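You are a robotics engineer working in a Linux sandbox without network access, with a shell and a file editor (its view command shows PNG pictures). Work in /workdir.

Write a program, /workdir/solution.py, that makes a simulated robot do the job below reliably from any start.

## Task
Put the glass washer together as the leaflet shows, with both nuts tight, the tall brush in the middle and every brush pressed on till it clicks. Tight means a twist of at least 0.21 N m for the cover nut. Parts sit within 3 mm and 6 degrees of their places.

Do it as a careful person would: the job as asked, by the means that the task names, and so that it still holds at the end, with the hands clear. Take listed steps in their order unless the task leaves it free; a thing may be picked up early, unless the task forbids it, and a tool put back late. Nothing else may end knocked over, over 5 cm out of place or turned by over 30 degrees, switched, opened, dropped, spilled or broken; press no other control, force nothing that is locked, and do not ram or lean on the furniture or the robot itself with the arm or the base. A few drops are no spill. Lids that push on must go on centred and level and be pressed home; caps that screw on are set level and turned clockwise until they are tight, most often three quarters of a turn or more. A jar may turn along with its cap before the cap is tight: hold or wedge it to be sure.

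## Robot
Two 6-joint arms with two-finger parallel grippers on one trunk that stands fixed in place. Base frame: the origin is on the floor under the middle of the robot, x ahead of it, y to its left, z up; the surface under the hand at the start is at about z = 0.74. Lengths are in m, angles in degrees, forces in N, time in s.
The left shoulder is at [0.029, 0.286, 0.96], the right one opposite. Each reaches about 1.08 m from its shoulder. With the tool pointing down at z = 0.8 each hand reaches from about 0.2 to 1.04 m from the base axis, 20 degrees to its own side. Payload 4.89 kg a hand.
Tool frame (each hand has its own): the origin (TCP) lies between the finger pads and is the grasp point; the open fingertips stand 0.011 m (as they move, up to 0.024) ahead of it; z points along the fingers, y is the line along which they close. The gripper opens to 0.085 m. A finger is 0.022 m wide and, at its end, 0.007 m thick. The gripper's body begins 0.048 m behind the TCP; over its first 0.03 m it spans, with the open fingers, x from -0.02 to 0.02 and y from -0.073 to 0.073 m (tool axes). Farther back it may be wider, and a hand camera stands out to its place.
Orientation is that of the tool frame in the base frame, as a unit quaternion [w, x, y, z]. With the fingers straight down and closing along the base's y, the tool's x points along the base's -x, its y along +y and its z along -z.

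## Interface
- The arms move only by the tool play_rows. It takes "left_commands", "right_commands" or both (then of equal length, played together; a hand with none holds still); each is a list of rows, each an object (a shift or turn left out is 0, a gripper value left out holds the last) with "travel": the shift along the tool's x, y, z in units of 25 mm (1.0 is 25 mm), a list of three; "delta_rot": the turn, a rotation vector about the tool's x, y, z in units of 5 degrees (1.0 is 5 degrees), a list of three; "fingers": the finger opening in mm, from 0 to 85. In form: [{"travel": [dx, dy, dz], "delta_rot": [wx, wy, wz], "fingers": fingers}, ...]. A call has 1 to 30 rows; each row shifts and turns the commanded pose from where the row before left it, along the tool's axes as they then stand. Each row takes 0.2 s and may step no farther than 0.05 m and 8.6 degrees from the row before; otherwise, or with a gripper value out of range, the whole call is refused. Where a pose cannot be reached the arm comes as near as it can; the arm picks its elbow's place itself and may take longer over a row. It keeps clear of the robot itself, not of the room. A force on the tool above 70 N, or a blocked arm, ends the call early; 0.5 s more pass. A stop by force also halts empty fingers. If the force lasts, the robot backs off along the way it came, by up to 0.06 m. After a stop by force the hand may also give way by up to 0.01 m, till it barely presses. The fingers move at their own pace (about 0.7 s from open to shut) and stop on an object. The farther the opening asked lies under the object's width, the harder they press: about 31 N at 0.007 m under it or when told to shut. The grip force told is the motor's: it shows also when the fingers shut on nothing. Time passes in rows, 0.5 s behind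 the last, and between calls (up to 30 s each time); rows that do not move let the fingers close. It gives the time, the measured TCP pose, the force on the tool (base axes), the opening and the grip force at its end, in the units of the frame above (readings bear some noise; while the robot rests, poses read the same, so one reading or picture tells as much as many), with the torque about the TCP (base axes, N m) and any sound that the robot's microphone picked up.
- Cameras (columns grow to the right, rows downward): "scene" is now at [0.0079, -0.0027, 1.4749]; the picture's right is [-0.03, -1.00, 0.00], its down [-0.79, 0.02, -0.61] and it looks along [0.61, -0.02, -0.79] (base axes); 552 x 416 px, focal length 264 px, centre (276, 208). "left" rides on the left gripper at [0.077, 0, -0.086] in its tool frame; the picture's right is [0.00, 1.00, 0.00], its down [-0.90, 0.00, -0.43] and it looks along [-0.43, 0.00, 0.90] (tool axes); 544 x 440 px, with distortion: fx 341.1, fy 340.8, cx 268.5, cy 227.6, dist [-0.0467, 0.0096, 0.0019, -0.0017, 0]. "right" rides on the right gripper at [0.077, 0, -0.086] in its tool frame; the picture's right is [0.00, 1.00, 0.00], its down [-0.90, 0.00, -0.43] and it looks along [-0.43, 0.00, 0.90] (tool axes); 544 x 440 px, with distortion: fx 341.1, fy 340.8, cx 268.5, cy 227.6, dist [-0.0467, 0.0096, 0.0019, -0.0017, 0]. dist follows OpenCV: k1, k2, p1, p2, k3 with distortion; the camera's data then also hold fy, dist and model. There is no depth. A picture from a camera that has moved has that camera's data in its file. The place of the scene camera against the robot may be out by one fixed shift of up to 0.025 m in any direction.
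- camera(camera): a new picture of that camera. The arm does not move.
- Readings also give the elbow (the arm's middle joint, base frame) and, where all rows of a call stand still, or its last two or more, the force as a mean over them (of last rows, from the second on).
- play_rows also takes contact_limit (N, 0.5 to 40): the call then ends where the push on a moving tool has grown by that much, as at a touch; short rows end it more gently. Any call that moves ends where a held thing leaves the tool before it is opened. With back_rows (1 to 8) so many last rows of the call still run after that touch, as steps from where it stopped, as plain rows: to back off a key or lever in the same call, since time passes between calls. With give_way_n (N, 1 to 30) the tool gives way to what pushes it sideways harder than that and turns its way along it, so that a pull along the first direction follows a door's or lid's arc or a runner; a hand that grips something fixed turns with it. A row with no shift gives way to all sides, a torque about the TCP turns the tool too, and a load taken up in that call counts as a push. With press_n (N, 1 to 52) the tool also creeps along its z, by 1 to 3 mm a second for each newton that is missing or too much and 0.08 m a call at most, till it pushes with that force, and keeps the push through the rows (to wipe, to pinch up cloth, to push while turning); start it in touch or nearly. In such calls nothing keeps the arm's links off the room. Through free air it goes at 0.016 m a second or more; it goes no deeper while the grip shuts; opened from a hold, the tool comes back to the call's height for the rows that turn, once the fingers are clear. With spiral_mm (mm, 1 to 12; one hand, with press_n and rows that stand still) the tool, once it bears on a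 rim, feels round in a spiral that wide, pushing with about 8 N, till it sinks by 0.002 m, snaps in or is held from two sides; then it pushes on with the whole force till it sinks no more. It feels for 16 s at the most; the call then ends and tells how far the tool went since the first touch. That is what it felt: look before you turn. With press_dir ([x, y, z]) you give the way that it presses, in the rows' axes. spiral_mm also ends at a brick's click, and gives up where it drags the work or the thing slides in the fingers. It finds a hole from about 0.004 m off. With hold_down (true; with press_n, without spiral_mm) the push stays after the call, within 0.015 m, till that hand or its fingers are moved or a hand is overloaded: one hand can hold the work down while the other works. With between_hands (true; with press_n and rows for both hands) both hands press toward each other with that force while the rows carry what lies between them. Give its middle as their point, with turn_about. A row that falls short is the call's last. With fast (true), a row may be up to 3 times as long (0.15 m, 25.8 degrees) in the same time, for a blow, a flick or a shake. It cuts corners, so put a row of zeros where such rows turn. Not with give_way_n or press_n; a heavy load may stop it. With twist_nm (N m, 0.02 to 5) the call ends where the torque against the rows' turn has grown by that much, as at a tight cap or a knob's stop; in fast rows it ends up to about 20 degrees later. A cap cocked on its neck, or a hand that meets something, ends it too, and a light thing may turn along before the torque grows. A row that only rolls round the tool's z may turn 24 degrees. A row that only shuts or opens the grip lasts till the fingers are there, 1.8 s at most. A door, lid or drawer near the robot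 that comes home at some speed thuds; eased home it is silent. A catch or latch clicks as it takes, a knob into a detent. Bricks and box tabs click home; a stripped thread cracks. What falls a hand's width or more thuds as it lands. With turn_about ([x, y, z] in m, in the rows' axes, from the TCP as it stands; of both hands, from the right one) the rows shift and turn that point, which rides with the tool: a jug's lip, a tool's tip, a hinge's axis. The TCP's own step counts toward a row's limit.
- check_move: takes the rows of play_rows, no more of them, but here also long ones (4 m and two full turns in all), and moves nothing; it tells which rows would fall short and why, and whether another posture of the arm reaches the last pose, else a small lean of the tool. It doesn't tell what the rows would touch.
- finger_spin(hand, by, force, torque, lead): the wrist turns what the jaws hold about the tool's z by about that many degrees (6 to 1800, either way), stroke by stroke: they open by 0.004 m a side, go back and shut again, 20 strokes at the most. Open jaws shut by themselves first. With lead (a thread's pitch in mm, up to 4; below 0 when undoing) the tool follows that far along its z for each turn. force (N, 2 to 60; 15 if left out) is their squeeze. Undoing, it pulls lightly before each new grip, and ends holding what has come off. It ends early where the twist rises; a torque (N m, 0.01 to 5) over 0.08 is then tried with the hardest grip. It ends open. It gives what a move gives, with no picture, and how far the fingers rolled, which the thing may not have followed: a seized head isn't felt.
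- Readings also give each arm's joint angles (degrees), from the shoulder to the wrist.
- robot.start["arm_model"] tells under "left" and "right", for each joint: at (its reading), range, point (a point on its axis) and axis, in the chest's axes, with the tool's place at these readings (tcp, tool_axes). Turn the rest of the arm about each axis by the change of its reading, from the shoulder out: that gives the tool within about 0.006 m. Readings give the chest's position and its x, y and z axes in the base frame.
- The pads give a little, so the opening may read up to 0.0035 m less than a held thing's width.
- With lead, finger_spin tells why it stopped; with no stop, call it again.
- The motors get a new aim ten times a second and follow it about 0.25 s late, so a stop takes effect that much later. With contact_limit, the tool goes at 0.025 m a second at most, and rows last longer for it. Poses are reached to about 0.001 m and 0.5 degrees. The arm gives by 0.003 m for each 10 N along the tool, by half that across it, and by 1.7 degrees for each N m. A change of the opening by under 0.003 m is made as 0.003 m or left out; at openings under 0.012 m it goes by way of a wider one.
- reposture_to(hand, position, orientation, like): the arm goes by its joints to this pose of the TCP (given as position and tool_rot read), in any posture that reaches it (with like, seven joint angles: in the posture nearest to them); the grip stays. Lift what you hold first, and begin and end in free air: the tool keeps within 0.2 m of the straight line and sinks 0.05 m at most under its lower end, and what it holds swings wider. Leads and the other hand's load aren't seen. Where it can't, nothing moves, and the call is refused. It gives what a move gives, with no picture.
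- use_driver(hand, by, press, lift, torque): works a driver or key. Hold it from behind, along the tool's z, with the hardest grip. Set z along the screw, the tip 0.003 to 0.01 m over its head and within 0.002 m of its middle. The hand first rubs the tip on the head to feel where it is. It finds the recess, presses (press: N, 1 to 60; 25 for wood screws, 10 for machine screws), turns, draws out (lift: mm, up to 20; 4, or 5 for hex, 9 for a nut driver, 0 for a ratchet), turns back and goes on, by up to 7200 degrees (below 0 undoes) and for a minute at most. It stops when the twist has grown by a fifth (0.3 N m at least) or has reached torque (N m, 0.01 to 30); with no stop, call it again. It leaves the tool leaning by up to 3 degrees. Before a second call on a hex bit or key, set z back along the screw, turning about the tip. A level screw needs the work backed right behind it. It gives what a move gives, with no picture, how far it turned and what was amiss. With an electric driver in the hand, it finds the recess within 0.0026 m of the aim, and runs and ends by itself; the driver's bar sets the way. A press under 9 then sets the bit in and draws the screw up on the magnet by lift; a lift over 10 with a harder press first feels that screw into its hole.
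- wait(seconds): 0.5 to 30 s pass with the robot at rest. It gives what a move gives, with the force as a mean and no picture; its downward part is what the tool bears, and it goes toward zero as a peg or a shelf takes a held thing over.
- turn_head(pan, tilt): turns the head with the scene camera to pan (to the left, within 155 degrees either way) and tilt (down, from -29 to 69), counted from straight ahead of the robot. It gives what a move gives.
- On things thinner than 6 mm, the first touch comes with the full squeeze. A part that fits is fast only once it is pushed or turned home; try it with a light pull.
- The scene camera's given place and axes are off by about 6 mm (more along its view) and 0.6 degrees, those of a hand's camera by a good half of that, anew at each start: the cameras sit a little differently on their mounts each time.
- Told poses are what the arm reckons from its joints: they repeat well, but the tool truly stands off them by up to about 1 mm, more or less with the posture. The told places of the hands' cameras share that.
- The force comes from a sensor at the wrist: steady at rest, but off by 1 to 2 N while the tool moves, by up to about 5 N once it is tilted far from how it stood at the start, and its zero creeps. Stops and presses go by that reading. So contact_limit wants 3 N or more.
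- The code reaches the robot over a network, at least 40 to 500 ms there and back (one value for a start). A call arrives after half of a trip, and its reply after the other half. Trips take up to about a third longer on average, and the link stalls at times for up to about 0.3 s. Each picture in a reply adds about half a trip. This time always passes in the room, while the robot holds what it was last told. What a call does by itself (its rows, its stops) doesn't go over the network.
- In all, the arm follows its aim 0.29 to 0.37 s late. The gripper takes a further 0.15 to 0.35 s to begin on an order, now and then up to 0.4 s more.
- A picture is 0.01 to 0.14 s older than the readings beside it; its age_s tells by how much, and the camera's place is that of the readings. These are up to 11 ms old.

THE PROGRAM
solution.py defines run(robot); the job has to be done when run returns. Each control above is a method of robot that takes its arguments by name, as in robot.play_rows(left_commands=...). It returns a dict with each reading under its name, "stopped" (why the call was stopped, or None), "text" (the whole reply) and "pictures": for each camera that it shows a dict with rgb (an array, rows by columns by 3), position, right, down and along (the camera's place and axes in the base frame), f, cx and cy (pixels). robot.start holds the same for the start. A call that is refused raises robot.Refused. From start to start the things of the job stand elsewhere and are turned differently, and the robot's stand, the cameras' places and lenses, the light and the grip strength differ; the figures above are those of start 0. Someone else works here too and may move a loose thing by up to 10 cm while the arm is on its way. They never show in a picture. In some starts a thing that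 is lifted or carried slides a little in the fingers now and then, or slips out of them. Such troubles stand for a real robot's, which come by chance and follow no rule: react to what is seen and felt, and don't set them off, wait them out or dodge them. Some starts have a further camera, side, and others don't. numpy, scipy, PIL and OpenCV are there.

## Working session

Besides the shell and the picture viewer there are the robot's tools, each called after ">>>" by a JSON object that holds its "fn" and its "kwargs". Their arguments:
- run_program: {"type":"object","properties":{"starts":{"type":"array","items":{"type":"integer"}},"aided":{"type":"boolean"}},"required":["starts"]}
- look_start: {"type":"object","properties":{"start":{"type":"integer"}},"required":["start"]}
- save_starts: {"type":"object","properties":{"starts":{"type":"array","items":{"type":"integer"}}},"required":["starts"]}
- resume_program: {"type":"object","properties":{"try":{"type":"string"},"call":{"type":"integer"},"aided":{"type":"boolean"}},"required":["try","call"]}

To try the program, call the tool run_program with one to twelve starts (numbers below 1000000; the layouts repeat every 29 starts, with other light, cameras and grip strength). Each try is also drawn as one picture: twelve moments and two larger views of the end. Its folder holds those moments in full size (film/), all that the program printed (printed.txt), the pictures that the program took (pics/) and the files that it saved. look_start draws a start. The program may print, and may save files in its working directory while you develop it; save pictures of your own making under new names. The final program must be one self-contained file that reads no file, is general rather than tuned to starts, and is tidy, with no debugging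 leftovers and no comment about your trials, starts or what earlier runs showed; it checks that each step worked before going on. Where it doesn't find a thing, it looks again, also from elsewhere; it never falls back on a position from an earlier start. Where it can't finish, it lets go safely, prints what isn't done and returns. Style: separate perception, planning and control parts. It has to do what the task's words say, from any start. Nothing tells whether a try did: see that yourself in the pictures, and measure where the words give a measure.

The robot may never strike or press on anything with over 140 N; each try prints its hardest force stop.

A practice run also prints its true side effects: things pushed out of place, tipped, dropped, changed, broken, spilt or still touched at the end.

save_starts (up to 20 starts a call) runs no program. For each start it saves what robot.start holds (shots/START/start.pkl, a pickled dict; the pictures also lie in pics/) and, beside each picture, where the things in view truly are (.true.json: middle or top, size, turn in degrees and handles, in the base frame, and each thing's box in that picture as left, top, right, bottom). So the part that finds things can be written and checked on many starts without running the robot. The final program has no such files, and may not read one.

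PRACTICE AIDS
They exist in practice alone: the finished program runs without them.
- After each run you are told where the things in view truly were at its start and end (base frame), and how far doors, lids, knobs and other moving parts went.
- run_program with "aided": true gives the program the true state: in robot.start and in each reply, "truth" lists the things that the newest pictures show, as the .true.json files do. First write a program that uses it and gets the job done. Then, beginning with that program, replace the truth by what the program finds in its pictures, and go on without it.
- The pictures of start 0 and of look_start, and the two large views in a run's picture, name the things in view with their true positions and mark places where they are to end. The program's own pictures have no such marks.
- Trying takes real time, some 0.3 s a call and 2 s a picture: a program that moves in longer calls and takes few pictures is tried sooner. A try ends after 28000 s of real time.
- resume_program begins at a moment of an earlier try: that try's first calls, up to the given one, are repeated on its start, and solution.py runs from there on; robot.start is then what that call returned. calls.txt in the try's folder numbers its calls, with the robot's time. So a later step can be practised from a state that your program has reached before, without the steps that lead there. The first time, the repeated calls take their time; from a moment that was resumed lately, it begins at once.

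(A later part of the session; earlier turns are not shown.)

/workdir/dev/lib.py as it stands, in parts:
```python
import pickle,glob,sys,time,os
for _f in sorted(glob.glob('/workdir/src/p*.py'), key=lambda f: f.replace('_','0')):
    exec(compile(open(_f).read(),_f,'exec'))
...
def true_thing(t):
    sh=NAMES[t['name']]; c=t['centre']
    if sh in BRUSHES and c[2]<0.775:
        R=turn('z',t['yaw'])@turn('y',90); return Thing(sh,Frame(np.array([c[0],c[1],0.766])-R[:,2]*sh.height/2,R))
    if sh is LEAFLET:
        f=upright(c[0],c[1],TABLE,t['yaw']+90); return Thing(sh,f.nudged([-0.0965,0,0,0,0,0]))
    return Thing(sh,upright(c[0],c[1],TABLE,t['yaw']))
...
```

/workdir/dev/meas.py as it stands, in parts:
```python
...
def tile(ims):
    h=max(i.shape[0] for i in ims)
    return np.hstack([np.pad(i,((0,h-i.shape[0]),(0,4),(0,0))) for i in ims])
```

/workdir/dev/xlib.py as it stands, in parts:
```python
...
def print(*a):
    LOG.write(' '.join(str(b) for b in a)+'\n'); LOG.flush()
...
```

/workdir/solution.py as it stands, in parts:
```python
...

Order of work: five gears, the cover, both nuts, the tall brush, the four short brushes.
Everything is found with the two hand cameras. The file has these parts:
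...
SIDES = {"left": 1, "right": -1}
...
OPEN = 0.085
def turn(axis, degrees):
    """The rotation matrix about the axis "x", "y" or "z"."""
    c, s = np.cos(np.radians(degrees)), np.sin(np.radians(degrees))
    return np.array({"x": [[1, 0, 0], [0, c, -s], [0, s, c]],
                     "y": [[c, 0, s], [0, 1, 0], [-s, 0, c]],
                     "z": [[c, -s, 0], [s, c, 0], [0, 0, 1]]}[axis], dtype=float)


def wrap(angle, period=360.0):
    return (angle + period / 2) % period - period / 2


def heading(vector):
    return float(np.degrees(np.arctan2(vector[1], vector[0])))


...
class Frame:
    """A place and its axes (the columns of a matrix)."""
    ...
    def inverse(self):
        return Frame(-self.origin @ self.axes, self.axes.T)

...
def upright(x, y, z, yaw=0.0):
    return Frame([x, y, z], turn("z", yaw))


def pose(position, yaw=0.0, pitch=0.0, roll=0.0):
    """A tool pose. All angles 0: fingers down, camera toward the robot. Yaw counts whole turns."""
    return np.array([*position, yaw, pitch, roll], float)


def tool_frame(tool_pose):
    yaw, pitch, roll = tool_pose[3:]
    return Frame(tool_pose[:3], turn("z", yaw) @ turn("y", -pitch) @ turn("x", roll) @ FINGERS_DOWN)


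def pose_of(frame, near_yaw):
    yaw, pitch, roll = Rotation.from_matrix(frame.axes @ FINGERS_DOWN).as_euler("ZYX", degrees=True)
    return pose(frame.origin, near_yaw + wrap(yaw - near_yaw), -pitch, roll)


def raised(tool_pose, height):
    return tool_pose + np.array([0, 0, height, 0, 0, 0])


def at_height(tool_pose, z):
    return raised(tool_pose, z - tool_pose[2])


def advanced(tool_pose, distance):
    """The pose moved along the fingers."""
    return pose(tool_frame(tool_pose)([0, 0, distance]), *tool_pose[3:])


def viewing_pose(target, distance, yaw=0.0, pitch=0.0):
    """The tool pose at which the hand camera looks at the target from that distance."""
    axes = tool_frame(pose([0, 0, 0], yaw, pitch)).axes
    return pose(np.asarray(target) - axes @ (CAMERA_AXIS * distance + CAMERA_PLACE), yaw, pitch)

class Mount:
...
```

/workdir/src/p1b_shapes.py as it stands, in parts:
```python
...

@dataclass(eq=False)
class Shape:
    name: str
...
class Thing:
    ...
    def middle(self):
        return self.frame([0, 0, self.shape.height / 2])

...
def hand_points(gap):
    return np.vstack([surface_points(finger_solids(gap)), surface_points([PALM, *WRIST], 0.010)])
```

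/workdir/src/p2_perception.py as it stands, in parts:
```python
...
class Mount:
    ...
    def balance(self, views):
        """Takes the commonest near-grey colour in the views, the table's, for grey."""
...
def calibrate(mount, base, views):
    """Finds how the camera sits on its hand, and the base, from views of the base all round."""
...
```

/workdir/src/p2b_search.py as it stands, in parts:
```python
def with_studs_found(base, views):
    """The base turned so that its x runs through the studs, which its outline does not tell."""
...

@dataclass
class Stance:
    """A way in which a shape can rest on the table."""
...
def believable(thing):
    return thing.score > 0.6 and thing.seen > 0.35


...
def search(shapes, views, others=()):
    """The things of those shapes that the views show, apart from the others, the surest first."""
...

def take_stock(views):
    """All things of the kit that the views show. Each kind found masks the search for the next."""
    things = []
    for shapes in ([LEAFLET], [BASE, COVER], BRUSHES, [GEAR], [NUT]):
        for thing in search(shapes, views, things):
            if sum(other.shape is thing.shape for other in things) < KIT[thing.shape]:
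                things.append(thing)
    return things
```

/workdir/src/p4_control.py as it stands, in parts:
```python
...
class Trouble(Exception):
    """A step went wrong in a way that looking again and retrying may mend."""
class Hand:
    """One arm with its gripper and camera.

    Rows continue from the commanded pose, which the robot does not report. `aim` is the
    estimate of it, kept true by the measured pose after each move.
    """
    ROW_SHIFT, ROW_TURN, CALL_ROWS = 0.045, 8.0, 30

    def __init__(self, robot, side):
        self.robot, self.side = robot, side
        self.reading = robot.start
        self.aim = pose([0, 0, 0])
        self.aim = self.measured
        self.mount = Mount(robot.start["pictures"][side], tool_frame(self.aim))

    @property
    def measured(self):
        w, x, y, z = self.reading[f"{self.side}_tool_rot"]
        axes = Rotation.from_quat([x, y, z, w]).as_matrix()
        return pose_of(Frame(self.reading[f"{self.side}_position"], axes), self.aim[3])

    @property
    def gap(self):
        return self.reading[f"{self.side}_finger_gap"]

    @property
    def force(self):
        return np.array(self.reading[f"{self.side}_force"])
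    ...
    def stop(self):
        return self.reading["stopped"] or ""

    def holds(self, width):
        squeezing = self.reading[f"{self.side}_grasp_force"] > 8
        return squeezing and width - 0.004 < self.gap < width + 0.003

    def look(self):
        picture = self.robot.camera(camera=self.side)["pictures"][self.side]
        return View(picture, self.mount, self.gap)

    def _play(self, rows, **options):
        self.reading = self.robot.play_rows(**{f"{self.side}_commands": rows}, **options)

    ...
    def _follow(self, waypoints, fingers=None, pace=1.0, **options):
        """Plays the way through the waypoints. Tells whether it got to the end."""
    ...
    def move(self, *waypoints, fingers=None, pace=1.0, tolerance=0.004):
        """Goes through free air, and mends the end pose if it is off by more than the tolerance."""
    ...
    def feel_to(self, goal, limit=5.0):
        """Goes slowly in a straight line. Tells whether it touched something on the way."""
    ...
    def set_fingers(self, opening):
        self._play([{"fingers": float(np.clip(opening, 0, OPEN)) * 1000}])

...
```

View /tmp/s.png

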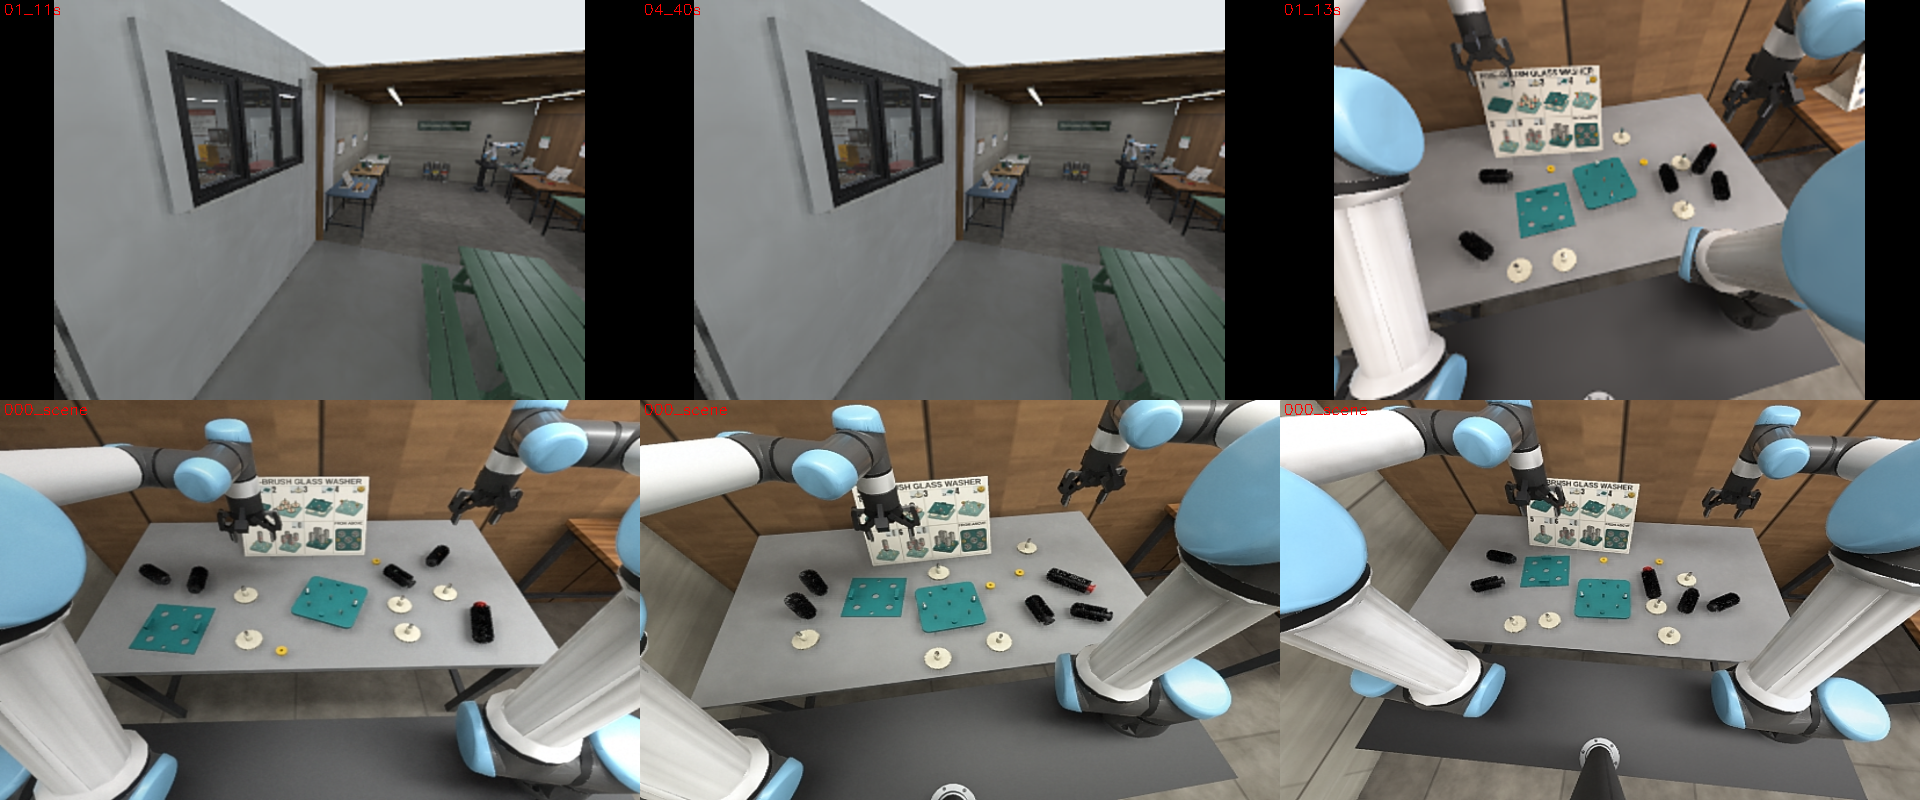

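```bash
cd /workdir && cat > src/p3_planning.py <<'E'


# ======================================================================================
# Planning
# ======================================================================================

class Arm:
    """The kinematics of one arm, from the robot's own model."""
    LINK_RADIUS = 0.055

    def __init__(self, start, side):
        model = start["arm_model"][side]
        chest = Frame(start["chest position"], np.array(start["chest axes"]).T)
        self.points = chest(model["point"])
        self.axes = np.array(model["axis"]) @ chest.axes.T
        self.tool = chest @ Frame(model["tcp"], np.array(model["tool_axes"]).T)
        self.yaw = pose_of(self.tool, 0.0)[3]
        self.limits = np.radians(np.array(model["range"]).T - model["at"])
        self.moving = self.axes.any(axis=1)

    def _forward(self, angles):
        """Joint places, joint axes, tool places and tool axes for rows of joint turns."""
        rotation, shift = np.tile(np.eye(3), (len(angles), 1, 1)), np.zeros((len(angles), 3))
        places, axes = [], []
        for point, axis, angle in zip(self.points, self.axes, angles.T):
            places.append(rotation @ point + shift), axes.append(rotation @ axis)
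            rotation = rotation @ Rotation.from_rotvec(np.outer(angle, axis)).as_matrix()
            shift = places[-1] - rotation @ point
        return np.stack(places, 1), np.stack(axes, 1), rotation @ self.tool.origin + shift, rotation @ self.tool.axes

    def solve(self, poses):
        """For each pose: whether the arm reaches it, and points along its forearm and wrist."""
        wanted = np.array([tool_frame(p).axes for p in poses])
        angles = np.zeros((len(poses), len(self.points)))
        angles[:, -1] = np.radians(poses[:, 3] - self.yaw) * self.axes[-1, 2]
        for _ in range(14):
            places, axes, tool, tool_axes = self._forward(angles)
            error = np.c_[poses[:, :3] - tool, Rotation.from_matrix(wanted @ tool_axes.swapaxes(1, 2)).as_rotvec()]
            slopes = np.concatenate([np.cross(axes, tool[:, None] - places), axes], axis=2)
            step = slopes @ np.linalg.solve(slopes.swapaxes(1, 2) @ slopes + 1e-4 * np.eye(6), error[..., None])
            angles += step[..., 0] / np.maximum(np.abs(step).max(axis=1) / 0.4, 1)
        spare = np.minimum(angles - self.limits[0], self.limits[1] - angles)[:, self.moving]
        reached = (np.abs(error).max(axis=1) < 0.001) & (spare.min(axis=1) > np.radians(1.5))
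        joints = np.concatenate([places[:, 3:6], (tool - 0.24 * tool_axes[..., 2])[:, None]], axis=1)
        links = np.linspace(joints[:, :-1], joints[:, 1:], 8, axis=2)
        return reached, links.reshape(len(poses), -1, 3)


class Space:
    """The room that an arm has among the things about."""
    AMPLE = 0.03

    def __init__(self, arm, points):
        self.arm, self.tree = arm, cKDTree(points)

    def _distance(self, points, limit):
        return np.minimum(self.tree.query(points, distance_upper_bound=limit)[0], limit).min(axis=-1)

    def room(self, poses, gap, load=None):
        """For each pose, how near the arm, the hand and its load come to a thing; -1 if out of reach."""
        poses = np.asarray(poses)
        reached, links = self.arm.solve(poses)
        body = hand_points(round(gap, 3))
        body = body if load is None else np.vstack([body, load.points[::3]])
        room = self._distance(links, self.AMPLE + Arm.LINK_RADIUS) - Arm.LINK_RADIUS
        return np.array([min(arm_room, self._distance(tool_frame(p)(body), self.AMPLE)) if ok else -1.0
                         for p, ok, arm_room in zip(poses, reached, room)])

    def best(self, options, gap, least=0.002):
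        """Of (cost, poses, choice) options, the choice with the best balance of room and cost."""
        best, best_merit = None, -np.inf
        for cost, poses, choice in sorted(options, key=lambda option: option[0]):
            if -cost <= best_merit:
                break
            room = self.room(poses, gap).min()
            merit = min(room / 0.015 - 1, 0) - cost
            if room > least and merit > best_merit:
                best, best_merit = choice, merit
        return best, best_merit

    def route(self, start, goal, gap, load=None):
        """Waypoints: up, across at the lowest clear height, and down. Corners are held for a row."""
        count = int(max(np.linalg.norm(goal[:2] - start[:2]) / 0.02, np.abs(goal[3:] - start[3:]).max() / 12)) + 2
        heights = np.arange(max(start[2], goal[2]), 1.25, 0.025)
        rooms = []
        for z in heights:
            rooms.append(self.room(np.linspace(at_height(start, z), at_height(goal, z), count), gap, load).min())
            if rooms[-1] > 0.022:
                break
        z = heights[np.argmax(rooms)]
        rise = 2 * [at_height(start, z)] if z > start[2] + 0.002 else []
        sink = 2 * [at_height(goal, z)] if z > goal[2] + 0.002 else []
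        return [*rise, *sink, goal]


@dataclass
class Grip:
    """How a hand takes a thing: it comes down from `above` with the fingers at `opening`."""
    pose: np.ndarray
    width: float
    opening: float
    rise: float

    @property
    def above(self):
        return raised(self.pose, self.rise)

    @property
    def way(self):
        return np.linspace(self.pose, self.above, 4)


def lies(thing):
    return thing.frame.tilt > 45


def whole_turns(yaw, period=360):
    """The angles like this one that a wrist may have."""
    return [angle for angle in wrap(yaw, period) + period * np.arange(-2, 3) if abs(angle) < 250]


YAWS = np.arange(-195, 196, 15)
AXIAL_GRIPS = {GEAR: (0.037, 0.018, 0.040, 0.060), NUT: (0.0265, 0.029, 0.046, 0.060),     # height, width,
               TALL_BRUSH: (0.133, 0.052, 0.072, 0.060), SHORT_BRUSH: (0.093, 0.052, 0.072, 0.060)}   # opening, rise
SIDE_GRIP = 0.070       # a lying brush is taken this far from its top, which leaves the top free


def grips(thing):
    """The ways to take a thing from the table, each with a cost."""
    if thing.shape is COVER:
        for rib, yaw in product((-0.07, 0.07), whole_turns(thing.frame.yaw, 180)):
            yield abs(yaw) / 900, Grip(pose(thing.frame([0, rib, 0.031]), yaw), 0.012, 0.034, 0.09)
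    elif lies(thing):
        for shift, skew, opening in product((0, 0.012, 0.024), (0, -4, 4, -7, 7), (0.072, 0.062)):
            place = thing.frame([0, 0, thing.shape.height - SIDE_GRIP - shift]) + [0, 0, 0.002]
            for yaw in whole_turns(heading(thing.frame.axes[:, 2]) + skew):
                yield 5 * shift + abs(skew) / 25 + 10 * (0.072 - opening), Grip(pose(place, yaw), 0.052, opening, 0.075)
    else:
        height, *rest = AXIAL_GRIPS[thing.shape]
        for yaw in YAWS:
            yield abs(yaw) / 900, Grip(pose(thing.frame([0, 0, height]), yaw), *rest)


def placing_pose(load, seat, yaw):
    """The tool pose near that yaw that sets the load, given in the tool's frame, upright on the seat."""
    axes = tool_frame(pose([0, 0, 0], yaw)).axes
    axes = Rotation.align_vectors([[0, 0, 1]], [axes @ load.frame.axes[:, 2]])[0].as_matrix() @ axes
    if load.shape is COVER:
        axes = turn("z", wrap(seat.yaw - heading(axes @ load.frame.axes[:, 0]), 180)) @ axes
    return pose_of(Frame(seat.origin - axes @ load.frame.origin, axes), yaw)


def placing_yaws(load, seat):
    if load.shape is COVER:
        return whole_turns(placing_pose(load, seat, 0.0)[3], 180)
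    return YAWS


def handover_poses(giver_side, load, place):
    """The giver holds the brush slanting up toward the taker, who takes it by its top."""
    sign = SIDES[giver_side]
    giving = pose(place, -90 * sign, 45)
    top = (tool_frame(giving) @ load.frame)([0, 0, AXIAL_GRIPS[load.shape][0]])
    return giving, pose(top, 0, 0, 45 * sign)
E
python - <<'E'
p='/workdir/src/p4_control.py'; s=open(p).read()
s=s.replace('''        self.mount = Mount(robot.start["pictures"][side], tool_frame(self.aim))
''','''        self.arm = Arm(robot.start, side)
        self.mount = Mount(robot.start["pictures"][side], tool_frame(self.aim))
        self.load = None        # the thing held, in the tool's frame
''')
s+='''
    def press(self, force, rows=3, spiral=None):
        """Presses along the fingers, feeling round for a hole if a spiral's width is given."""
        self._play([{}] * rows, press_n=force, **({"spiral_mm": spiral * 1000} if spiral else {}))
        self.aim = self.measured if self.stop else advanced(self.measured, self.GIVE * force)

    def ease(self):
        """Takes the push off the tool."""
        push = -self.force @ tool_frame(self.aim).axes[:, 2]
        if push > 2:
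            self._follow([advanced(self.aim, -self.GIVE * (push - 1))])

    def screw(self, degrees, torque, pitch):
        """Turns what is between the fingers clockwise. Tells whether that torque was reached."""
        self.reading = self.robot.finger_spin(hand=self.side, by=degrees, force=15, torque=torque, lead=pitch * 1000)
        self.aim = self.measured
        return "rose to the torque" in self.stop
'''
s=s.replace('''    ROW_SHIFT, ROW_TURN, CALL_ROWS = 0.045, 8.0, 30
''','''    ROW_SHIFT, ROW_TURN, CALL_ROWS = 0.045, 8.0, 30
    GIVE = 0.0004       # how far the aim lies beyond the tool for each newton of push
''')
open(p,'w').write(s)
E
cat > src/p5_job.py <<'E'


# ======================================================================================
# The job
# ======================================================================================

@dataclass
class Seat:
    """Where a part belongs, in the base's frame."""
    shape: Shape
    name: str
    frame: Frame
    entry: float        # how far above its seat the part first meets its pin, stud or shaft


def seats():
    """In the leaflet's order."""
    for number, pin in enumerate(PINS, 1):
        yield Seat(GEAR, f"gear {number}", upright(*pin, 0.020), 0.021)
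    yield Seat(COVER, "the cover", upright(0, 0, 0.032), 0.046)
    for number, stud in enumerate(STUDS, 1):
        yield Seat(NUT, f"nut {number}", upright(*stud, 0.036), 0.017)
    yield Seat(TALL_BRUSH, "the tall brush", upright(*PINS[0], 0.060), 0.018)
    for number, pin in enumerate(PINS[1:], 1):
        yield Seat(SHORT_BRUSH, f"short brush {number}", upright(*pin, 0.060), 0.018)


class Job:
    TRIES = 6
    NUT_TORQUE, NUT_PITCH, NUT_THREAD = 0.32, 0.00125, 0.008
    SURVEY_HEIGHT = 1.18

    def __init__(self, robot):
        self.hands = {side: Hand(robot, side) for side in SIDES}
        self.loose = []         # the things on the table, but for the base
        self.base = {}          # the base's frame as each arm reckons it
        self.done, self.to_do = [], list(seats())

    # --- what is where ---------------------------------------------------------------

    def other(self, hand):
        return next(other for other in self.hands.values() if other is not hand)

    def washer(self, hand):
        """The base and the parts on it."""
        base = self.base.get(hand.side)
        if base is None:
            return []
        return [Thing(BASE, base), *(Thing(seat.shape, base @ seat.frame) for seat in self.done)]

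    def things(self, hand, but=None):
        return [*self.washer(hand), *(thing for thing in self.loose if thing is not but)]

    def space(self, hand, but=None):
        other = self.other(hand)
        points = [thing.points for thing in self.things(hand, but)]
        return Space(hand.arm, np.vstack([*points, tool_frame(other.aim)(hand_points(round(other.gap, 3)))]))

    def carried(self, hand, view):
        return [] if hand.load is None else [Thing(hand.load.shape, view.tool @ hand.load.frame)]

    # --- moving about ----------------------------------------------------------------

    def park(self, hand):
        home = pose([0.42, 0.50 * SIDES[hand.side], 1.08])
        if np.abs(hand.aim - home).max() > 0.01:
            hand.move(*self.space(hand).route(hand.aim, home, hand.gap, hand.load), tolerance=0.01)

    def travel(self, hand, goal, fingers=None, tolerance=0.004):
        self.park(self.other(hand))
        way = self.space(hand).route(hand.aim, goal, max(hand.gap, fingers or 0), hand.load)
        hand.move(*way, fingers=fingers, tolerance=tolerance)

    def view_from(self, hand, options):
        """A picture from the first of the poses that is free, or None."""
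        free = self.space(hand).room(options, OPEN, hand.load) > 0.02
        if not free.any():
            return None
        self.travel(hand, options[free.argmax()], fingers=None if hand.load else OPEN, tolerance=0.01)
        return hand.look()

    # --- finding things --------------------------------------------------------------

    def survey(self, attempt):
        """Pictures of the whole table; each attempt takes them from other places."""
        xs, ys, yaw = [((0.40, 0.66), (0.44, 0.14), 0), ((0.30, 0.53, 0.74), (0.56, 0.30, 0.02), 0),
                       ((0.36, 0.62), (0.50, 0.22, -0.06), -50)][attempt % 3]
        views = []
        for side, hand in self.hands.items():
            for row, y in enumerate(ys):
                for x in xs[::(-1) ** row]:
                    spot = viewing_pose([x, y * SIDES[side], self.SURVEY_HEIGHT], 0, yaw * SIDES[side], -15)
                    views.append(self.view_from(hand, [spot]))
        return [view for view in views if view]

    def view_base(self, hand, base):
        views = []
        for yaw, pitch, distance in ((70, 0, 0.26), (0, -25, 0.25), (0, 15, 0.30), (-70, 10, 0.26), (-140, -10, 0.26)):
            options = [viewing_pose(base.middle, distance + extra, yaw * SIDES[hand.side], pitch)
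                       for extra in (0, 0.04, 0.08, 0.14)]
            views.append(self.view_from(hand, options))
        return [view for view in views if view]

    def get_ready(self):
        """Finds the base, calibrates both cameras on it, and then finds the rest."""
        for hand in self.hands.values():
            hand.move(at_height(hand.aim, max(hand.aim[2], 1.08)), tolerance=0.01)
        views = []
        for attempt in range(3):
            views += self.survey(attempt)
            for hand in self.hands.values():
                hand.mount.balance([view for view in views if view.mount is hand.mount])
            self.loose = take_stock(views)
            bases = [thing for thing in self.loose if thing.shape is BASE]
            if bases and any(thing.shape is LEAFLET for thing in self.loose):
                break
        if not bases:
            raise Trouble("the base is not to be seen")
        for hand in reversed(self.hands.values()):
            around = self.view_base(hand, bases[0])
            base = with_studs_found(calibrate(hand.mount, bases[0], around), around)
            if not believable(base):
                raise Trouble("the base is not where it was seen")
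            same_way = next(iter(self.base.values()), base.frame)
            self.base[hand.side] = base.frame @ upright(0, 0, 0, 180 * round((same_way.yaw - base.frame.yaw) / 180))
            views += around
        leaflets = [thing for thing in self.loose if thing.shape is LEAFLET]
        self.loose = leaflets + take_stock(views, [*leaflets, base])

    def restock(self, shape):
        """Surveys the table till it shows a thing of that shape."""
        for attempt in range(3):
            views = self.survey(attempt)
            leaflets = [thing for thing in self.loose if thing.shape is LEAFLET]
            self.loose = leaflets + take_stock(views, [*leaflets, *self.washer(self.hands["left"])])
            if any(thing.shape is shape for thing in self.loose):
                return
        raise Trouble(f"no {shape.name} is to be seen")

    def find_again(self, hand, thing, view):
        """Looks for a thing that is not where it was: in that view, then from higher up."""
        self.loose.remove(thing)
        others = self.things(hand)
        shapes = BRUSHES if thing.shape in BRUSHES else [thing.shape]
        views = []
        for yaw in (0, -60 * SIDES[hand.side]):
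            options = [viewing_pose(thing.middle, distance, yaw, -15) for distance in (0.33, 0.38, 0.44)]
            views += filter(None, [self.view_from(hand, options)])
            found = [new for new in search(shapes, views, others) if new.shape is thing.shape]
            if found:
                self.loose.append(min(found, key=lambda new: np.linalg.norm(new.middle - thing.middle)))
                return

    # --- taking ----------------------------------------------------------------------

    def plan_grip(self, hand, thing, like=None):
        """The best grip for that hand and its merit; `like` is one to keep to if it still serves."""
        options = [(cost if like is None else cost + np.abs(grip.pose - like.pose) @ [2, 2, 0, 0.01, 0, 0], grip)
                   for cost, grip in grips(thing) if thing.shape is not COVER or self.can_place_cover(hand, thing, grip)]
        space = self.space(hand, thing)
        plans = [space.best([(cost, grip.way, grip) for cost, grip in options if grip.opening == opening], opening)
                 for opening in {grip.opening for _, grip in options}]
        return max(plans, key=lambda plan: plan[1], default=(None, -np.inf))

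    def can_place_cover(self, hand, cover, grip):
        load = Thing(COVER, tool_frame(grip.pose).inverse @ cover.frame)
        return self.plan_placing(hand, load, self.to_do[0], grip.pose[3], cover)[0] is not None

    def choose(self, shape):
        """Which thing of that shape to take next, with which hand and how."""
        plans = []
        for thing, hand in product([thing for thing in self.loose if thing.shape is shape], self.hands.values()):
            grip, merit = self.plan_grip(hand, thing)
            if grip:
                across = max(-SIDES[hand.side] * thing.middle[1], -0.05)
                plans.append((merit - 4 * across - 0.2 * np.linalg.norm(hand.aim[:2] - thing.middle[:2]), thing, hand, grip))
        if not plans:
            raise Trouble(f"no {shape.name} can be reached")
        return max(plans, key=lambda plan: plan[0])[1:]

    def pick(self, shape):
        if not any(thing.shape is shape for thing in self.loose):
            self.restock(shape)
        thing, hand, grip = self.choose(shape)
        for _ in range(4):
            self.travel(hand, grip.above, fingers=grip.opening)
            view = hand.look()
            seen = fit(thing, [view], self.things(hand, thing))
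            LOG("pre", hand, thing, seen, grip)
            if seen.score < 0.6 or seen.seen < 0.2:
                self.find_again(hand, thing, view)
                raise Trouble(f"the {shape.name} was not where it had been seen")
            thing.frame, before = seen.frame, grip
            grip = self.plan_grip(hand, thing, before)[0]
            if grip is None:
                raise Trouble(f"the {shape.name} cannot be reached")
            if np.abs(grip.pose - before.pose) @ [1, 1, 0, 0.0005, 0, 0] < 0.008 and grip.opening == before.opening:
                break
        hand.move(raised(grip.pose, grip.rise - 0.01), tolerance=0.001)
        if hand.feel_to(grip.pose) or not hand.grip(grip.width):
            hand.set_fingers(grip.opening)
            hand.move(grip.above)
            raise Trouble(f"the {shape.name} was not gripped")
        view = hand.look()
        seen = fit(thing, [view], self.things(hand, thing), reach=0.006)
        hand.load = Thing(shape, view.tool.inverse @ seen.frame)
        LOG("gripped", hand, thing, seen)
        self.loose.remove(thing)
        hand.move(raised(hand.aim, 0.03))
        return hand

    def check_load(self, hand):
        """Sees whether the thing is still held, and how it sits in the fingers now."""
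        view = hand.look()
        guess, = self.carried(hand, view)
        seen = fit(guess, [view], spread=IN_HAND[guess.shape], about=view.tool, reach=0.008)
        LOG("held", hand, guess, seen, view)
        if seen.score < 0.5:
            raise Trouble(f"the {guess.shape.name} does not sit in the fingers as it should")
        hand.load = Thing(guess.shape, view.tool.inverse @ seen.frame)
        return view

    def hand_over(self, giver):
        """Passes a brush held by its side to the other hand, which takes it by its top."""
        taker = self.other(giver)
        place = [0.5, 0.0, 1.08]
        self.travel(giver, handover_poses(giver.side, giver.load, place)[0])
        view = self.check_load(giver)
        taking = handover_poses(giver.side, giver.load, place)[1]
        taker.move(advanced(taking, -0.09), fingers=0.080, tolerance=0.001)
        if taker.feel_to(taking) or not taker.grip(0.052):
            taker.set_fingers(0.080)
            taker.move(advanced(taking, -0.09))
            raise Trouble("the brush was not handed over")
        depth = (tool_frame(taker.measured).inverse @ view.tool @ giver.load.frame).origin[2]
        taker.load, giver.load = Thing(giver.load.shape, Frame([0, 0, depth], turn("y", 180))), None
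        giver.set_fingers(0.080)
        giver.move(advanced(giver.aim, -0.08))
        return taker

    # --- placing ---------------------------------------------------------------------

    def plan_placing(self, hand, load, seat, near_yaw, but=None):
        """The yaw at which the hand best sets its load on the seat, and its merit."""
        place = self.base[hand.side] @ seat.frame
        sweep = (-95, -60, -30, 30, 60, 95) if load.shape is NUT else ()
        options = []
        for yaw in placing_yaws(load, place):
            goal = placing_pose(load, place, yaw)
            poses = [goal, raised(goal, 0.03), raised(goal, 0.06), *(goal + [0, 0, 0, extra, 0, 0] for extra in sweep)]
            options.append((abs(yaw - near_yaw) / 900 + abs(yaw) / 900, poses, yaw))
        return self.space(hand, but).best(options, RELEASE[load.shape])

    def place(self, hand):
        """Brings the load to a free seat and slides it on as far as it goes. Returns the seat."""
        shape = hand.load.shape
        first = self.to_do[:1] if shape is GEAR and not self.done else self.to_do
        plans = [(*self.plan_placing(hand, hand.load, seat, hand.aim[3]), seat) for seat in first if seat.shape is shape]
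        yaw, _, seat = max(plans, key=lambda plan: plan[1])
        if yaw is None:
            raise Trouble(f"there is no room to put on {seat.name}")

        def seated():
            return placing_pose(hand.load, self.base[hand.side] @ seat.frame, yaw)
        self.travel(hand, raised(seated(), seat.entry + 0.015))
        view = self.check_load(hand)
        LOG("base", hand, self, view)
        goal = seated()
        hand.move(raised(goal, seat.entry + 0.010), tolerance=0.0006)
        rest = self.NUT_THREAD if shape is NUT else 0.0
        hand.feel_to(raised(goal, -0.008))
        LOG("touch", hand, goal)
        for _ in range(2):
            if hand.measured[2] - goal[2] > rest + 0.004:
                hand.press(8, spiral=0.005)
                LOG("spiral", hand, goal)
        if hand.measured[2] - goal[2] > rest + 0.004:
            hand.move(raised(goal, seat.entry + 0.015))
            raise Trouble(f"{seat.name} did not go on")
        return seat

    def tighten(self, hand, seat):
        start = hand.measured
        for _ in range(12):
            tight = hand.screw(360, self.NUT_TORQUE, self.NUT_PITCH)
            LOG("screw", hand, start)
            if tight:
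                return
            hand.move(at_height(start, hand.aim[2]), tolerance=0.001)
        raise Trouble(f"{seat.name} does not get tight")

    def click(self, hand, seat):
        for force in (22, 30):
            hand.press(force, rows=6)
            LOG("press", hand)
            if hand.heard:
                return
        raise Trouble(f"{seat.name} did not click")

    def release(self, hand):
        hand.ease()
        shape, hand.load = hand.load.shape, None
        hand.set_fingers(RELEASE[shape])
        hand.move(raised(hand.aim, 0.06))

    def put_on_next(self):
        shape = self.to_do[0].shape
        hand = next((hand for hand in self.hands.values() if hand.load), None) or self.pick(shape)
        if hand.load.frame.tilt < 135:
            hand = self.hand_over(hand)
        seat = self.place(hand)
        if shape is NUT:
            self.tighten(hand, seat)
        elif shape in BRUSHES:
            self.click(hand, seat)
        self.release(hand)
        self.to_do.remove(seat)
        self.done.append(seat)
        LOG("done", hand, self, seat)

    def recover(self):
        for hand in self.hands.values():
            if hand.load and hand.gap < WIDTH[hand.load.shape] - 0.005:
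                hand.load = None

    def assemble(self):
        self.get_ready()
        while self.to_do:
            for attempt in range(self.TRIES):
                try:
                    self.put_on_next()
                    break
                except Trouble as trouble:
                    LOG("TROUBLE", trouble)
                    if attempt == self.TRIES - 1:
                        raise
                    self.recover()
        for hand in self.hands.values():
            self.park(hand)


RELEASE = {GEAR: 0.036, COVER: 0.030, NUT: 0.044, TALL_BRUSH: 0.066, SHORT_BRUSH: 0.066}
WIDTH = {GEAR: 0.018, COVER: 0.012, NUT: 0.029, TALL_BRUSH: 0.052, SHORT_BRUSH: 0.052}
IN_HAND = {GEAR: (0.002, 0.001, 0.002, 0, 0.001, 0), NUT: (0.002, 0.001, 0.002, 0, 0.002, 0),
           COVER: (0.002, 0.001, 0.002, 0.02, 0.02, 0.02), TALL_BRUSH: (0.0005, 0.0005, 0.001, 0.005, 0.005, 0),
           SHORT_BRUSH: (0.0005, 0.0005, 0.001, 0.005, 0.005, 0)}


def run(robot):
    job = Job(robot)
    try:
        job.assemble()
    except Trouble as trouble:
        print(f"Stopped: {trouble}. Not done: {', '.join(seat.name for seat in job.to_do)}.")
E
python - <<'E'
p='/workdir/src/p2b_search.py'; s=open(p).read()
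a=s.index('def take_stock')
s=s[:a]+'''def take_stock(views, known=()):
    """The kit's things that the views show, beyond the known ones. Each kind found masks the next."""
    things = list(known)
    for shapes in ([LEAFLET], [BASE, COVER], BRUSHES, [GEAR], [NUT]):
        def wanting(shape):
            return sum(thing.shape is shape for thing in things) < KIT[shape]
        for thing in search([shape for shape in shapes if wanting(shape)], views, things):
            if wanting(thing.shape):
                things.append(thing)
    return things[len(known):]
'''
open(p,'w').write(s)
p='/workdir/src/p4_control.py'; s=open(p).read()
s=s.replace('''    def holds(self''','''    @property
    def heard(self):
        return self.reading.get("heard") or ""

    def holds(self''')
open(p,'w').write(s)
p='/workdir/src/p5_job.py'; s=open(p).read()
s=s.replace("@dataclass\nclass Seat","@dataclass(eq=False)\nclass Seat")
open(p,'w').write(s)
E
cat > dev/hooks.py <<'E'


# ---- DEV ----
import pickle, traceback, time
np.set_printoptions(suppress=True, precision=2, linewidth=200)
_L=open('log.txt','w'); _S={'n':0,'truth':None,'shots':[],'calls':0,'clock':0}
_NAMES={'glass washer base':'base','brush gear':'gear','gear cover':'cover','tall brush':'tall brush','short brush':'short brush','cover nut':'nut','leaflet':'leaflet'}
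def P(*a): _L.write('[%d c%d p%d] '%(_S['clock'],_S['calls'],len(_S['shots'])-1)+' '.join(str(b) for b in a)+'\n'); _L.flush()
def _mm(v): return (np.asarray(v)*1000).round(1)
def _true(t):
    c=[q for q in (_S['truth'] or []) if _NAMES.get(q['name'])==t.shape.name]
    if not c: return ''
    q=min(c,key=lambda q:np.linalg.norm(t.middle-q['centre'])); return 'TRUE d=%s tilt %s'%(_mm(np.array(q['centre'])-t.middle),q['tilt'])
def _ld(f): 
    return '%s ax %s'%(_mm(f.origin),np.degrees(f.axes[:,2]).round(1))
def LOG(tag,*a):
    try:
        h=a[0]; s=h.side[0].upper() if isinstance(h,Hand) else ''
        if tag=='pre': P(tag,s,a[1].shape.name,a[2].middle.round(3).tolist(),'moved',_mm(a[2].middle-a[1].middle)[:2],'sc %.2f/%.2f'%(a[2].score,a[2].seen),'yaw %.0f op %.0f'%(a[3].pose[3],a[3].opening*1000),_true(a[2]))
        elif tag=='gripped': P(tag,s,_ld(h.load.frame),'sc %.2f/%.2f'%(a[2].score,a[2].seen),'gap %.1f'%(h.gap*1000),_true(a[2]))
        elif tag=='held': P(tag,s,_ld(a[3].tool.inverse@a[2].frame),'d',_mm((a[3].tool.inverse@a[2].frame).origin-h.load.frame.origin),'sc %.2f/%.2f'%(a[2].score,a[2].seen),'gap %.1f'%(h.gap*1000),_true(a[2]))
        elif tag=='base':
            j,v=a[1:]; w=j.washer(h); b=fit(w[0],[v],w[1:]+j.loose+j.carried(h,v),reach=0.006); P(tag,s,_mm(b.frame.origin-w[0].frame.origin)[:2],'%.2f'%wrap(b.frame.yaw-w[0].frame.yaw),'sc %.2f/%.2f'%(b.score,b.seen))
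        elif tag in('touch','spiral','screw'): P(tag,s,_mm((h.measured-a[1])[:3]),(h.measured-a[1])[3:].round(1),'F',h.force.round(1),'T',h.torque,h.heard,h.stop[:60],h.reading.get('fingers rolled',''))
        elif tag=='press': P(tag,s,'z %.4f'%h.measured[2],'F',h.force.round(1),h.heard,h.stop[:60])
        elif tag=='done': P(tag,s,a[2].name)
        else: P(tag,*[getattr(x,'side',x) for x in a])
    except Exception: P('logfail',tag,traceback.format_exc()[-300:])
class _Robot:
    def __init__(s,r): s._r=r; s.start=r.start; s.Refused=r.Refused
    def __getattr__(s,name):
        f=getattr(s._r,name)
        def g(**k):
            r=f(**k); _S['calls']+=1; _S['clock']=r.get('clock',_S['clock'])
            if r.get('truth'): _S['truth']=r['truth']
            st=r.get('stopped') or ''
            if name=='play_rows' and (('out of reach' in r['text']) or r.get('heard') or (st and 'force on the tool changed' not in st and 'sank' not in st)): P('  !',st[:150],'| heard',r.get('heard'),'| reach' if 'out of reach' in r['text'] else '',[k2 for k2 in k if k2.endswith('commands')])
            return r
        return g
_look=Hand.look
def _look2(h):
    v=_look(h); _S['shots'].append(dict(side=h.side,rgb=v.rgb,told=(v.told.origin,v.told.axes),focal=v.focal,centre=v.centre,dist=v.distortion,gap=v.gap,truth=_S['truth'],load=h.load and (h.load.shape.name,h.load.frame.origin,h.load.frame.axes))); return v
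Hand.look=_look2
_run=run; _Job=Job
class Job(_Job):
    def __init__(s,r): _Job.__init__(s,r); _S['job']=s
def run(robot):
    t0=time.time()
    try: _run(_Robot(robot))
    except Exception: P(traceback.format_exc()); print(traceback.format_exc()[-600:])
    j=_S['job']; P('END todo',[s.name for s in j.to_do],'real %.0f cpu %.0f'%(time.time()-t0,time.process_time()))
    pickle.dump(dict(shots=_S['shots'],mounts={s:(h.mount.on_tool.origin,h.mount.on_tool.axes,h.mount.error,h.mount.white) for s,h in j.hands.items()},base={s:(f.origin,f.axes) for s,f in j.base.items()},start={k:v for k,v in robot.start.items() if k!='pictures'}),open('data.pkl','wb'))
E
cat > dev/build.py <<'E'
import sys,glob,re
src=''.join(open(f).read() for f in sorted(glob.glob('/workdir/src/p*.py'),key=lambda f:f.replace('_','0')))
if 'final' in sys.argv: src=re.sub(r'^ *LOG\(.*\n','',src,flags=re.M)
else:
    src+=open('/workdir/dev/hooks.py').read()
    for f in sys.argv[1:]: src+='\n'+open(f).read()
compile(src,'solution.py','exec'); open('/workdir/solution.py','w').write(src); print(len(src.splitlines()),'lines')
E
cat > dev/t_plan.py <<'E'
exec(open('/workdir/dev/lib.py').read())
L=pickle.load(open('dev/layouts.pkl','rb'))
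class R: pass
for k in ([int(a) for a in sys.argv[1:]] or range(29)):
    r=R(); r.start=pickle.load(open(f'shots/{k}/start.pkl','rb')); j=Job(r)
    T=[true_thing(t) for t in L[k]]; B=[t for t in T if t.shape is BASE][0]
    j.loose=[t for t in T if t is not B]; j.base={s:B.frame for s in SIDES}
    for s,h in j.hands.items(): h.aim=pose([0.42,0.5*SIDES[s],1.08])
    out=[]; t0=time.time()
    while j.to_do:
        sh=j.to_do[0].shape
        if not any(t.shape is sh for t in j.loose): out.append('none'); j.done.append(j.to_do.pop(0)); continue
        try: t,h,g=j.choose(sh)
        except Trouble as e: out.append('FAIL '+sh.name); j.loose.remove([t for t in j.loose if t.shape is sh][0]); j.done.append(j.to_do.pop(0)); continue
        room=j.space(h,t).room(g.way,g.opening).min(); load=Thing(sh,tool_frame(g.pose).inverse@t.frame); j.loose.remove(t); tag=h.side[0]
        if lies(t):
            a,b=handover_poses(h.side,load,[0.5,0,1.08]); o=j.other(h)
            if not (h.arm.solve(np.array([a,advanced(a,-0.08)]))[0].all() and o.arm.solve(np.array([b,advanced(b,-0.09)]))[0].all()): tag+='HANDOVER'
            h=o; load=Thing(sh,Frame([0,0,AXIAL_GRIPS[sh][0]],turn('y',180)))
        first=j.to_do[:1] if not j.done else j.to_do
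        yaw,m,seat=max([(*j.plan_placing(h,load,s,0),s) for s in first if s.shape is sh],key=lambda p:p[1])
        r2=j.space(h).room([placing_pose(load,B.frame@seat.frame,yaw)],RELEASE[sh])[0] if yaw is not None else -1
        if min(room,r2)<0.012 or len(tag)>1 or t.middle[1]*(1 if tag[0]=='l' else -1)<-0.05: out.append('%s:%s(%.2f,%.2f) y%.0f r%.0f>%s r%.0f'%(sh.name,tag,*t.middle[:2],g.pose[3],room*1000,yaw,r2*1000))
        j.to_do.remove(seat); j.done.append(seat)
    print(k,'%.0fs'%(time.time()-t0),' | '.join(out),flush=True)
E
python dev/t_plan.py
```

```text
0 11s cover:l(0.48,0.40) y-8 r30>67.0 r10 | nut:l(0.38,0.09) y0 r30>0 r5 | nut:r(0.77,-0.21) y0 r30>0 r5
1 10s cover:l(0.59,0.13) y87 r30>-85.0 r10 | nut:r(0.53,-0.06) y0 r30>0 r5 | nut:r(0.59,-0.07) y0 r30>0 r5
2 9s cover:l(0.66,0.23) y-81 r30>89.0 r10 | nut:r(0.74,-0.30) y0 r20>0 r5 | nut:r(0.75,-0.12) y0 r20>0 r5
3 9s cover:l(0.68,0.28) y-89 r30>-89.0 r10 | nut:r(0.66,-0.10) y0 r28>0 r5 | nut:r(0.76,-0.04) y0 r30>0 r5
4 8s cover:l(0.55,0.16) y-9 r25>-86.0 r10 | nut:r(0.59,-0.32) y0 r30>0 r5 | nut:r(0.54,-0.21) y-45 r18>0 r5
5 9s cover:l(0.67,0.12) y-87 r30>-89.0 r10 | nut:r(0.79,-0.26) y0 r30>0 r5 | nut:r(0.77,-0.03) y15 r19>0 r5
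6 8s none | none | cover:l(0.58,0.26) y-5 r30>-90.0 r10 | nut:r(0.59,-0.07) y0 r29>0 r5 | nut:l(0.64,0.03) y0 r30>0 r5
7 10s cover:l(0.68,0.28) y87 r30>-78.0 r10 | nut:l(0.77,0.04) y0 r18>0 r5 | nut:r(0.78,-0.03) y0 r30>0 r5
8 10s cover:l(0.68,0.27) y-87 r30>10.0 r10 | nut:r(0.47,-0.06) y0 r30>0 r5 | nut:r(0.75,-0.17) y0 r30>0 r5
9 10s cover:l(0.58,0.27) y-82 r30>-88.0 r10 | nut:r(0.67,-0.17) y0 r30>0 r5 | nut:l(0.66,0.06) y0 r30>0 r5
10 11s cover:l(0.53,0.20) y89 r30>83.0 r10 | nut:r(0.59,-0.04) y0 r26>0 r5 | nut:l(0.67,0.01) y0 r30>0 r5
11 9s cover:l(0.58,0.22) y-88 r30>24.0 r10 | nut:r(0.56,-0.34) y0 r27>0 r5 | nut:r(0.63,-0.34) y0 r30>0 r5
12 10s cover:l(0.48,0.06) y-88 r30>7.0 r10 | nut:r(0.60,-0.33) y0 r30>0 r5 | nut:l(0.64,0.02) y0 r30>0 r5
13 8s none | none | cover:l(0.62,0.18) y88 r30>84.0 r10 | nut:r(0.60,-0.30) y0 r30>0 r5 | nut:r(0.70,-0.44) y0 r30>0 r5
14 9s cover:l(0.73,0.27) y84 r30>86.0 r10 | nut:r(0.73,-0.15) y0 r30>0 r5 | nut:l(0.63,0.05) y0 r30>0 r5
15 9s cover:l(0.57,0.22) y86 r30>-90.0 r10 | nut:l(0.62,0.08) y0 r30>0 r5 | nut:r(0.67,-0.10) y0 r23>-15 r5
16 9s none | none | none | cover:l(0.67,0.23) y-87 r30>-6.0 r10 | nut:r(0.79,-0.33) y0 r30>0 r5 | nut:l(0.75,0.01) y0 r30>0 r5
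17 7s cover:l(0.67,0.28) y-87 r30>-75.99999999999999 r10 | nut:r(0.61,-0.12) y0 r18>0 r5 | nut:r(0.64,-0.18) y-15 r20>0 r5
18 6s none | none | cover:l(0.55,0.11) y-86 r30>-90.0 r10 | nut:r(0.64,-0.39) y0 r30>0 r5 | none | none
19 7s none | none | none | cover:l(0.54,0.21) y80 r30>-79.0 r10 | nut:r(0.57,-0.03) y0 r30>0 r5 | nut:r(0.67,-0.01) y0 r30>0 r5 | none | none
20 10s cover:l(0.59,0.28) y7 r30>-16.0 r10 | nut:r(0.60,-0.29) y0 r30>0 r5 | nut:l(0.62,0.03) y0 r30>0 r5
21 10s cover:l(0.62,0.27) y89 r30>80.0 r10 | nut:r(0.64,-0.17) y0 r30>0 r5 | nut:r(0.69,-0.03) y0 r30>0 r5
22 9s none | none | none | cover:l(0.62,0.28) y-87 r30>-6.0 r10 | nut:l(0.63,0.06) y0 r30>0 r5 | nut:r(0.51,-0.09) y45 r14>0 r5
23 10s none | cover:l(0.63,0.32) y88 r30>87.0 r10 | nut:r(0.86,-0.10) y30 r16>0 r5 | nut:l(0.74,0.02) y0 r30>0 r5 | none
24 10s cover:l(0.61,0.27) y85 r30>88.0 r10 | nut:l(0.62,0.10) y0 r21>0 r5 | nut:l(0.68,0.03) y0 r30>0 r5 | tall brush:r(0.56,-0.13) y36 r12>0 r30
25 8s cover:l(0.62,0.28) y-87 r30>90.0 r10 | nut:r(0.50,-0.14) y0 r15>0 r5 | nut:r(0.69,-0.00) y0 r30>0 r5
26 9s cover:l(0.77,0.21) y-85 r30>-13.0 r10 | nut:l(0.77,0.06) y0 r30>0 r5 | nut:l(0.85,0.01) y0 r30>0 r5
27 10s cover:l(0.57,0.28) y-87 r30>87.0 r10 | nut:r(0.55,-0.11) y-60 r21>0 r5 | nut:r(0.48,-0.07) y60 r17>0 r5
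28 9s none | none | cover:l(0.52,0.15) y0 r30>-86.0 r10 | nut:r(0.32,-0.36) y0 r30>0 r5 | nut:r(0.67,-0.21) y0 r30>0 r5 | none
```

```bash
cd /workdir && python - <<'E'
p='/workdir/src/p5_job.py'; s=open(p).read()
s=s.replace('''    def space(self, hand, but=None):
        other = self.other(hand)
        points = [thing.points for thing in self.things(hand, but)]
        return Space(hand.arm, np.vstack([*points, tool_frame(other.aim)(hand_points(round(other.gap, 3)))]))
''','''    def space(self, hand, but=None, above=TABLE):
        other = self.other(hand)
        points = np.vstack([*(thing.points for thing in self.things(hand, but)),
                            tool_frame(other.aim)(hand_points(round(other.gap, 3)))])
        return Space(hand.arm, points[points[:, 2] >= above])
''')
s=s.replace("return self.space(hand, but).best(options, RELEASE[load.shape])","return self.space(hand, but, place.origin[2] + 0.002).best(options, RELEASE[load.shape])")
open(p,'w').write(s)
E
python dev/build.py
```

```text
1382 lines
```

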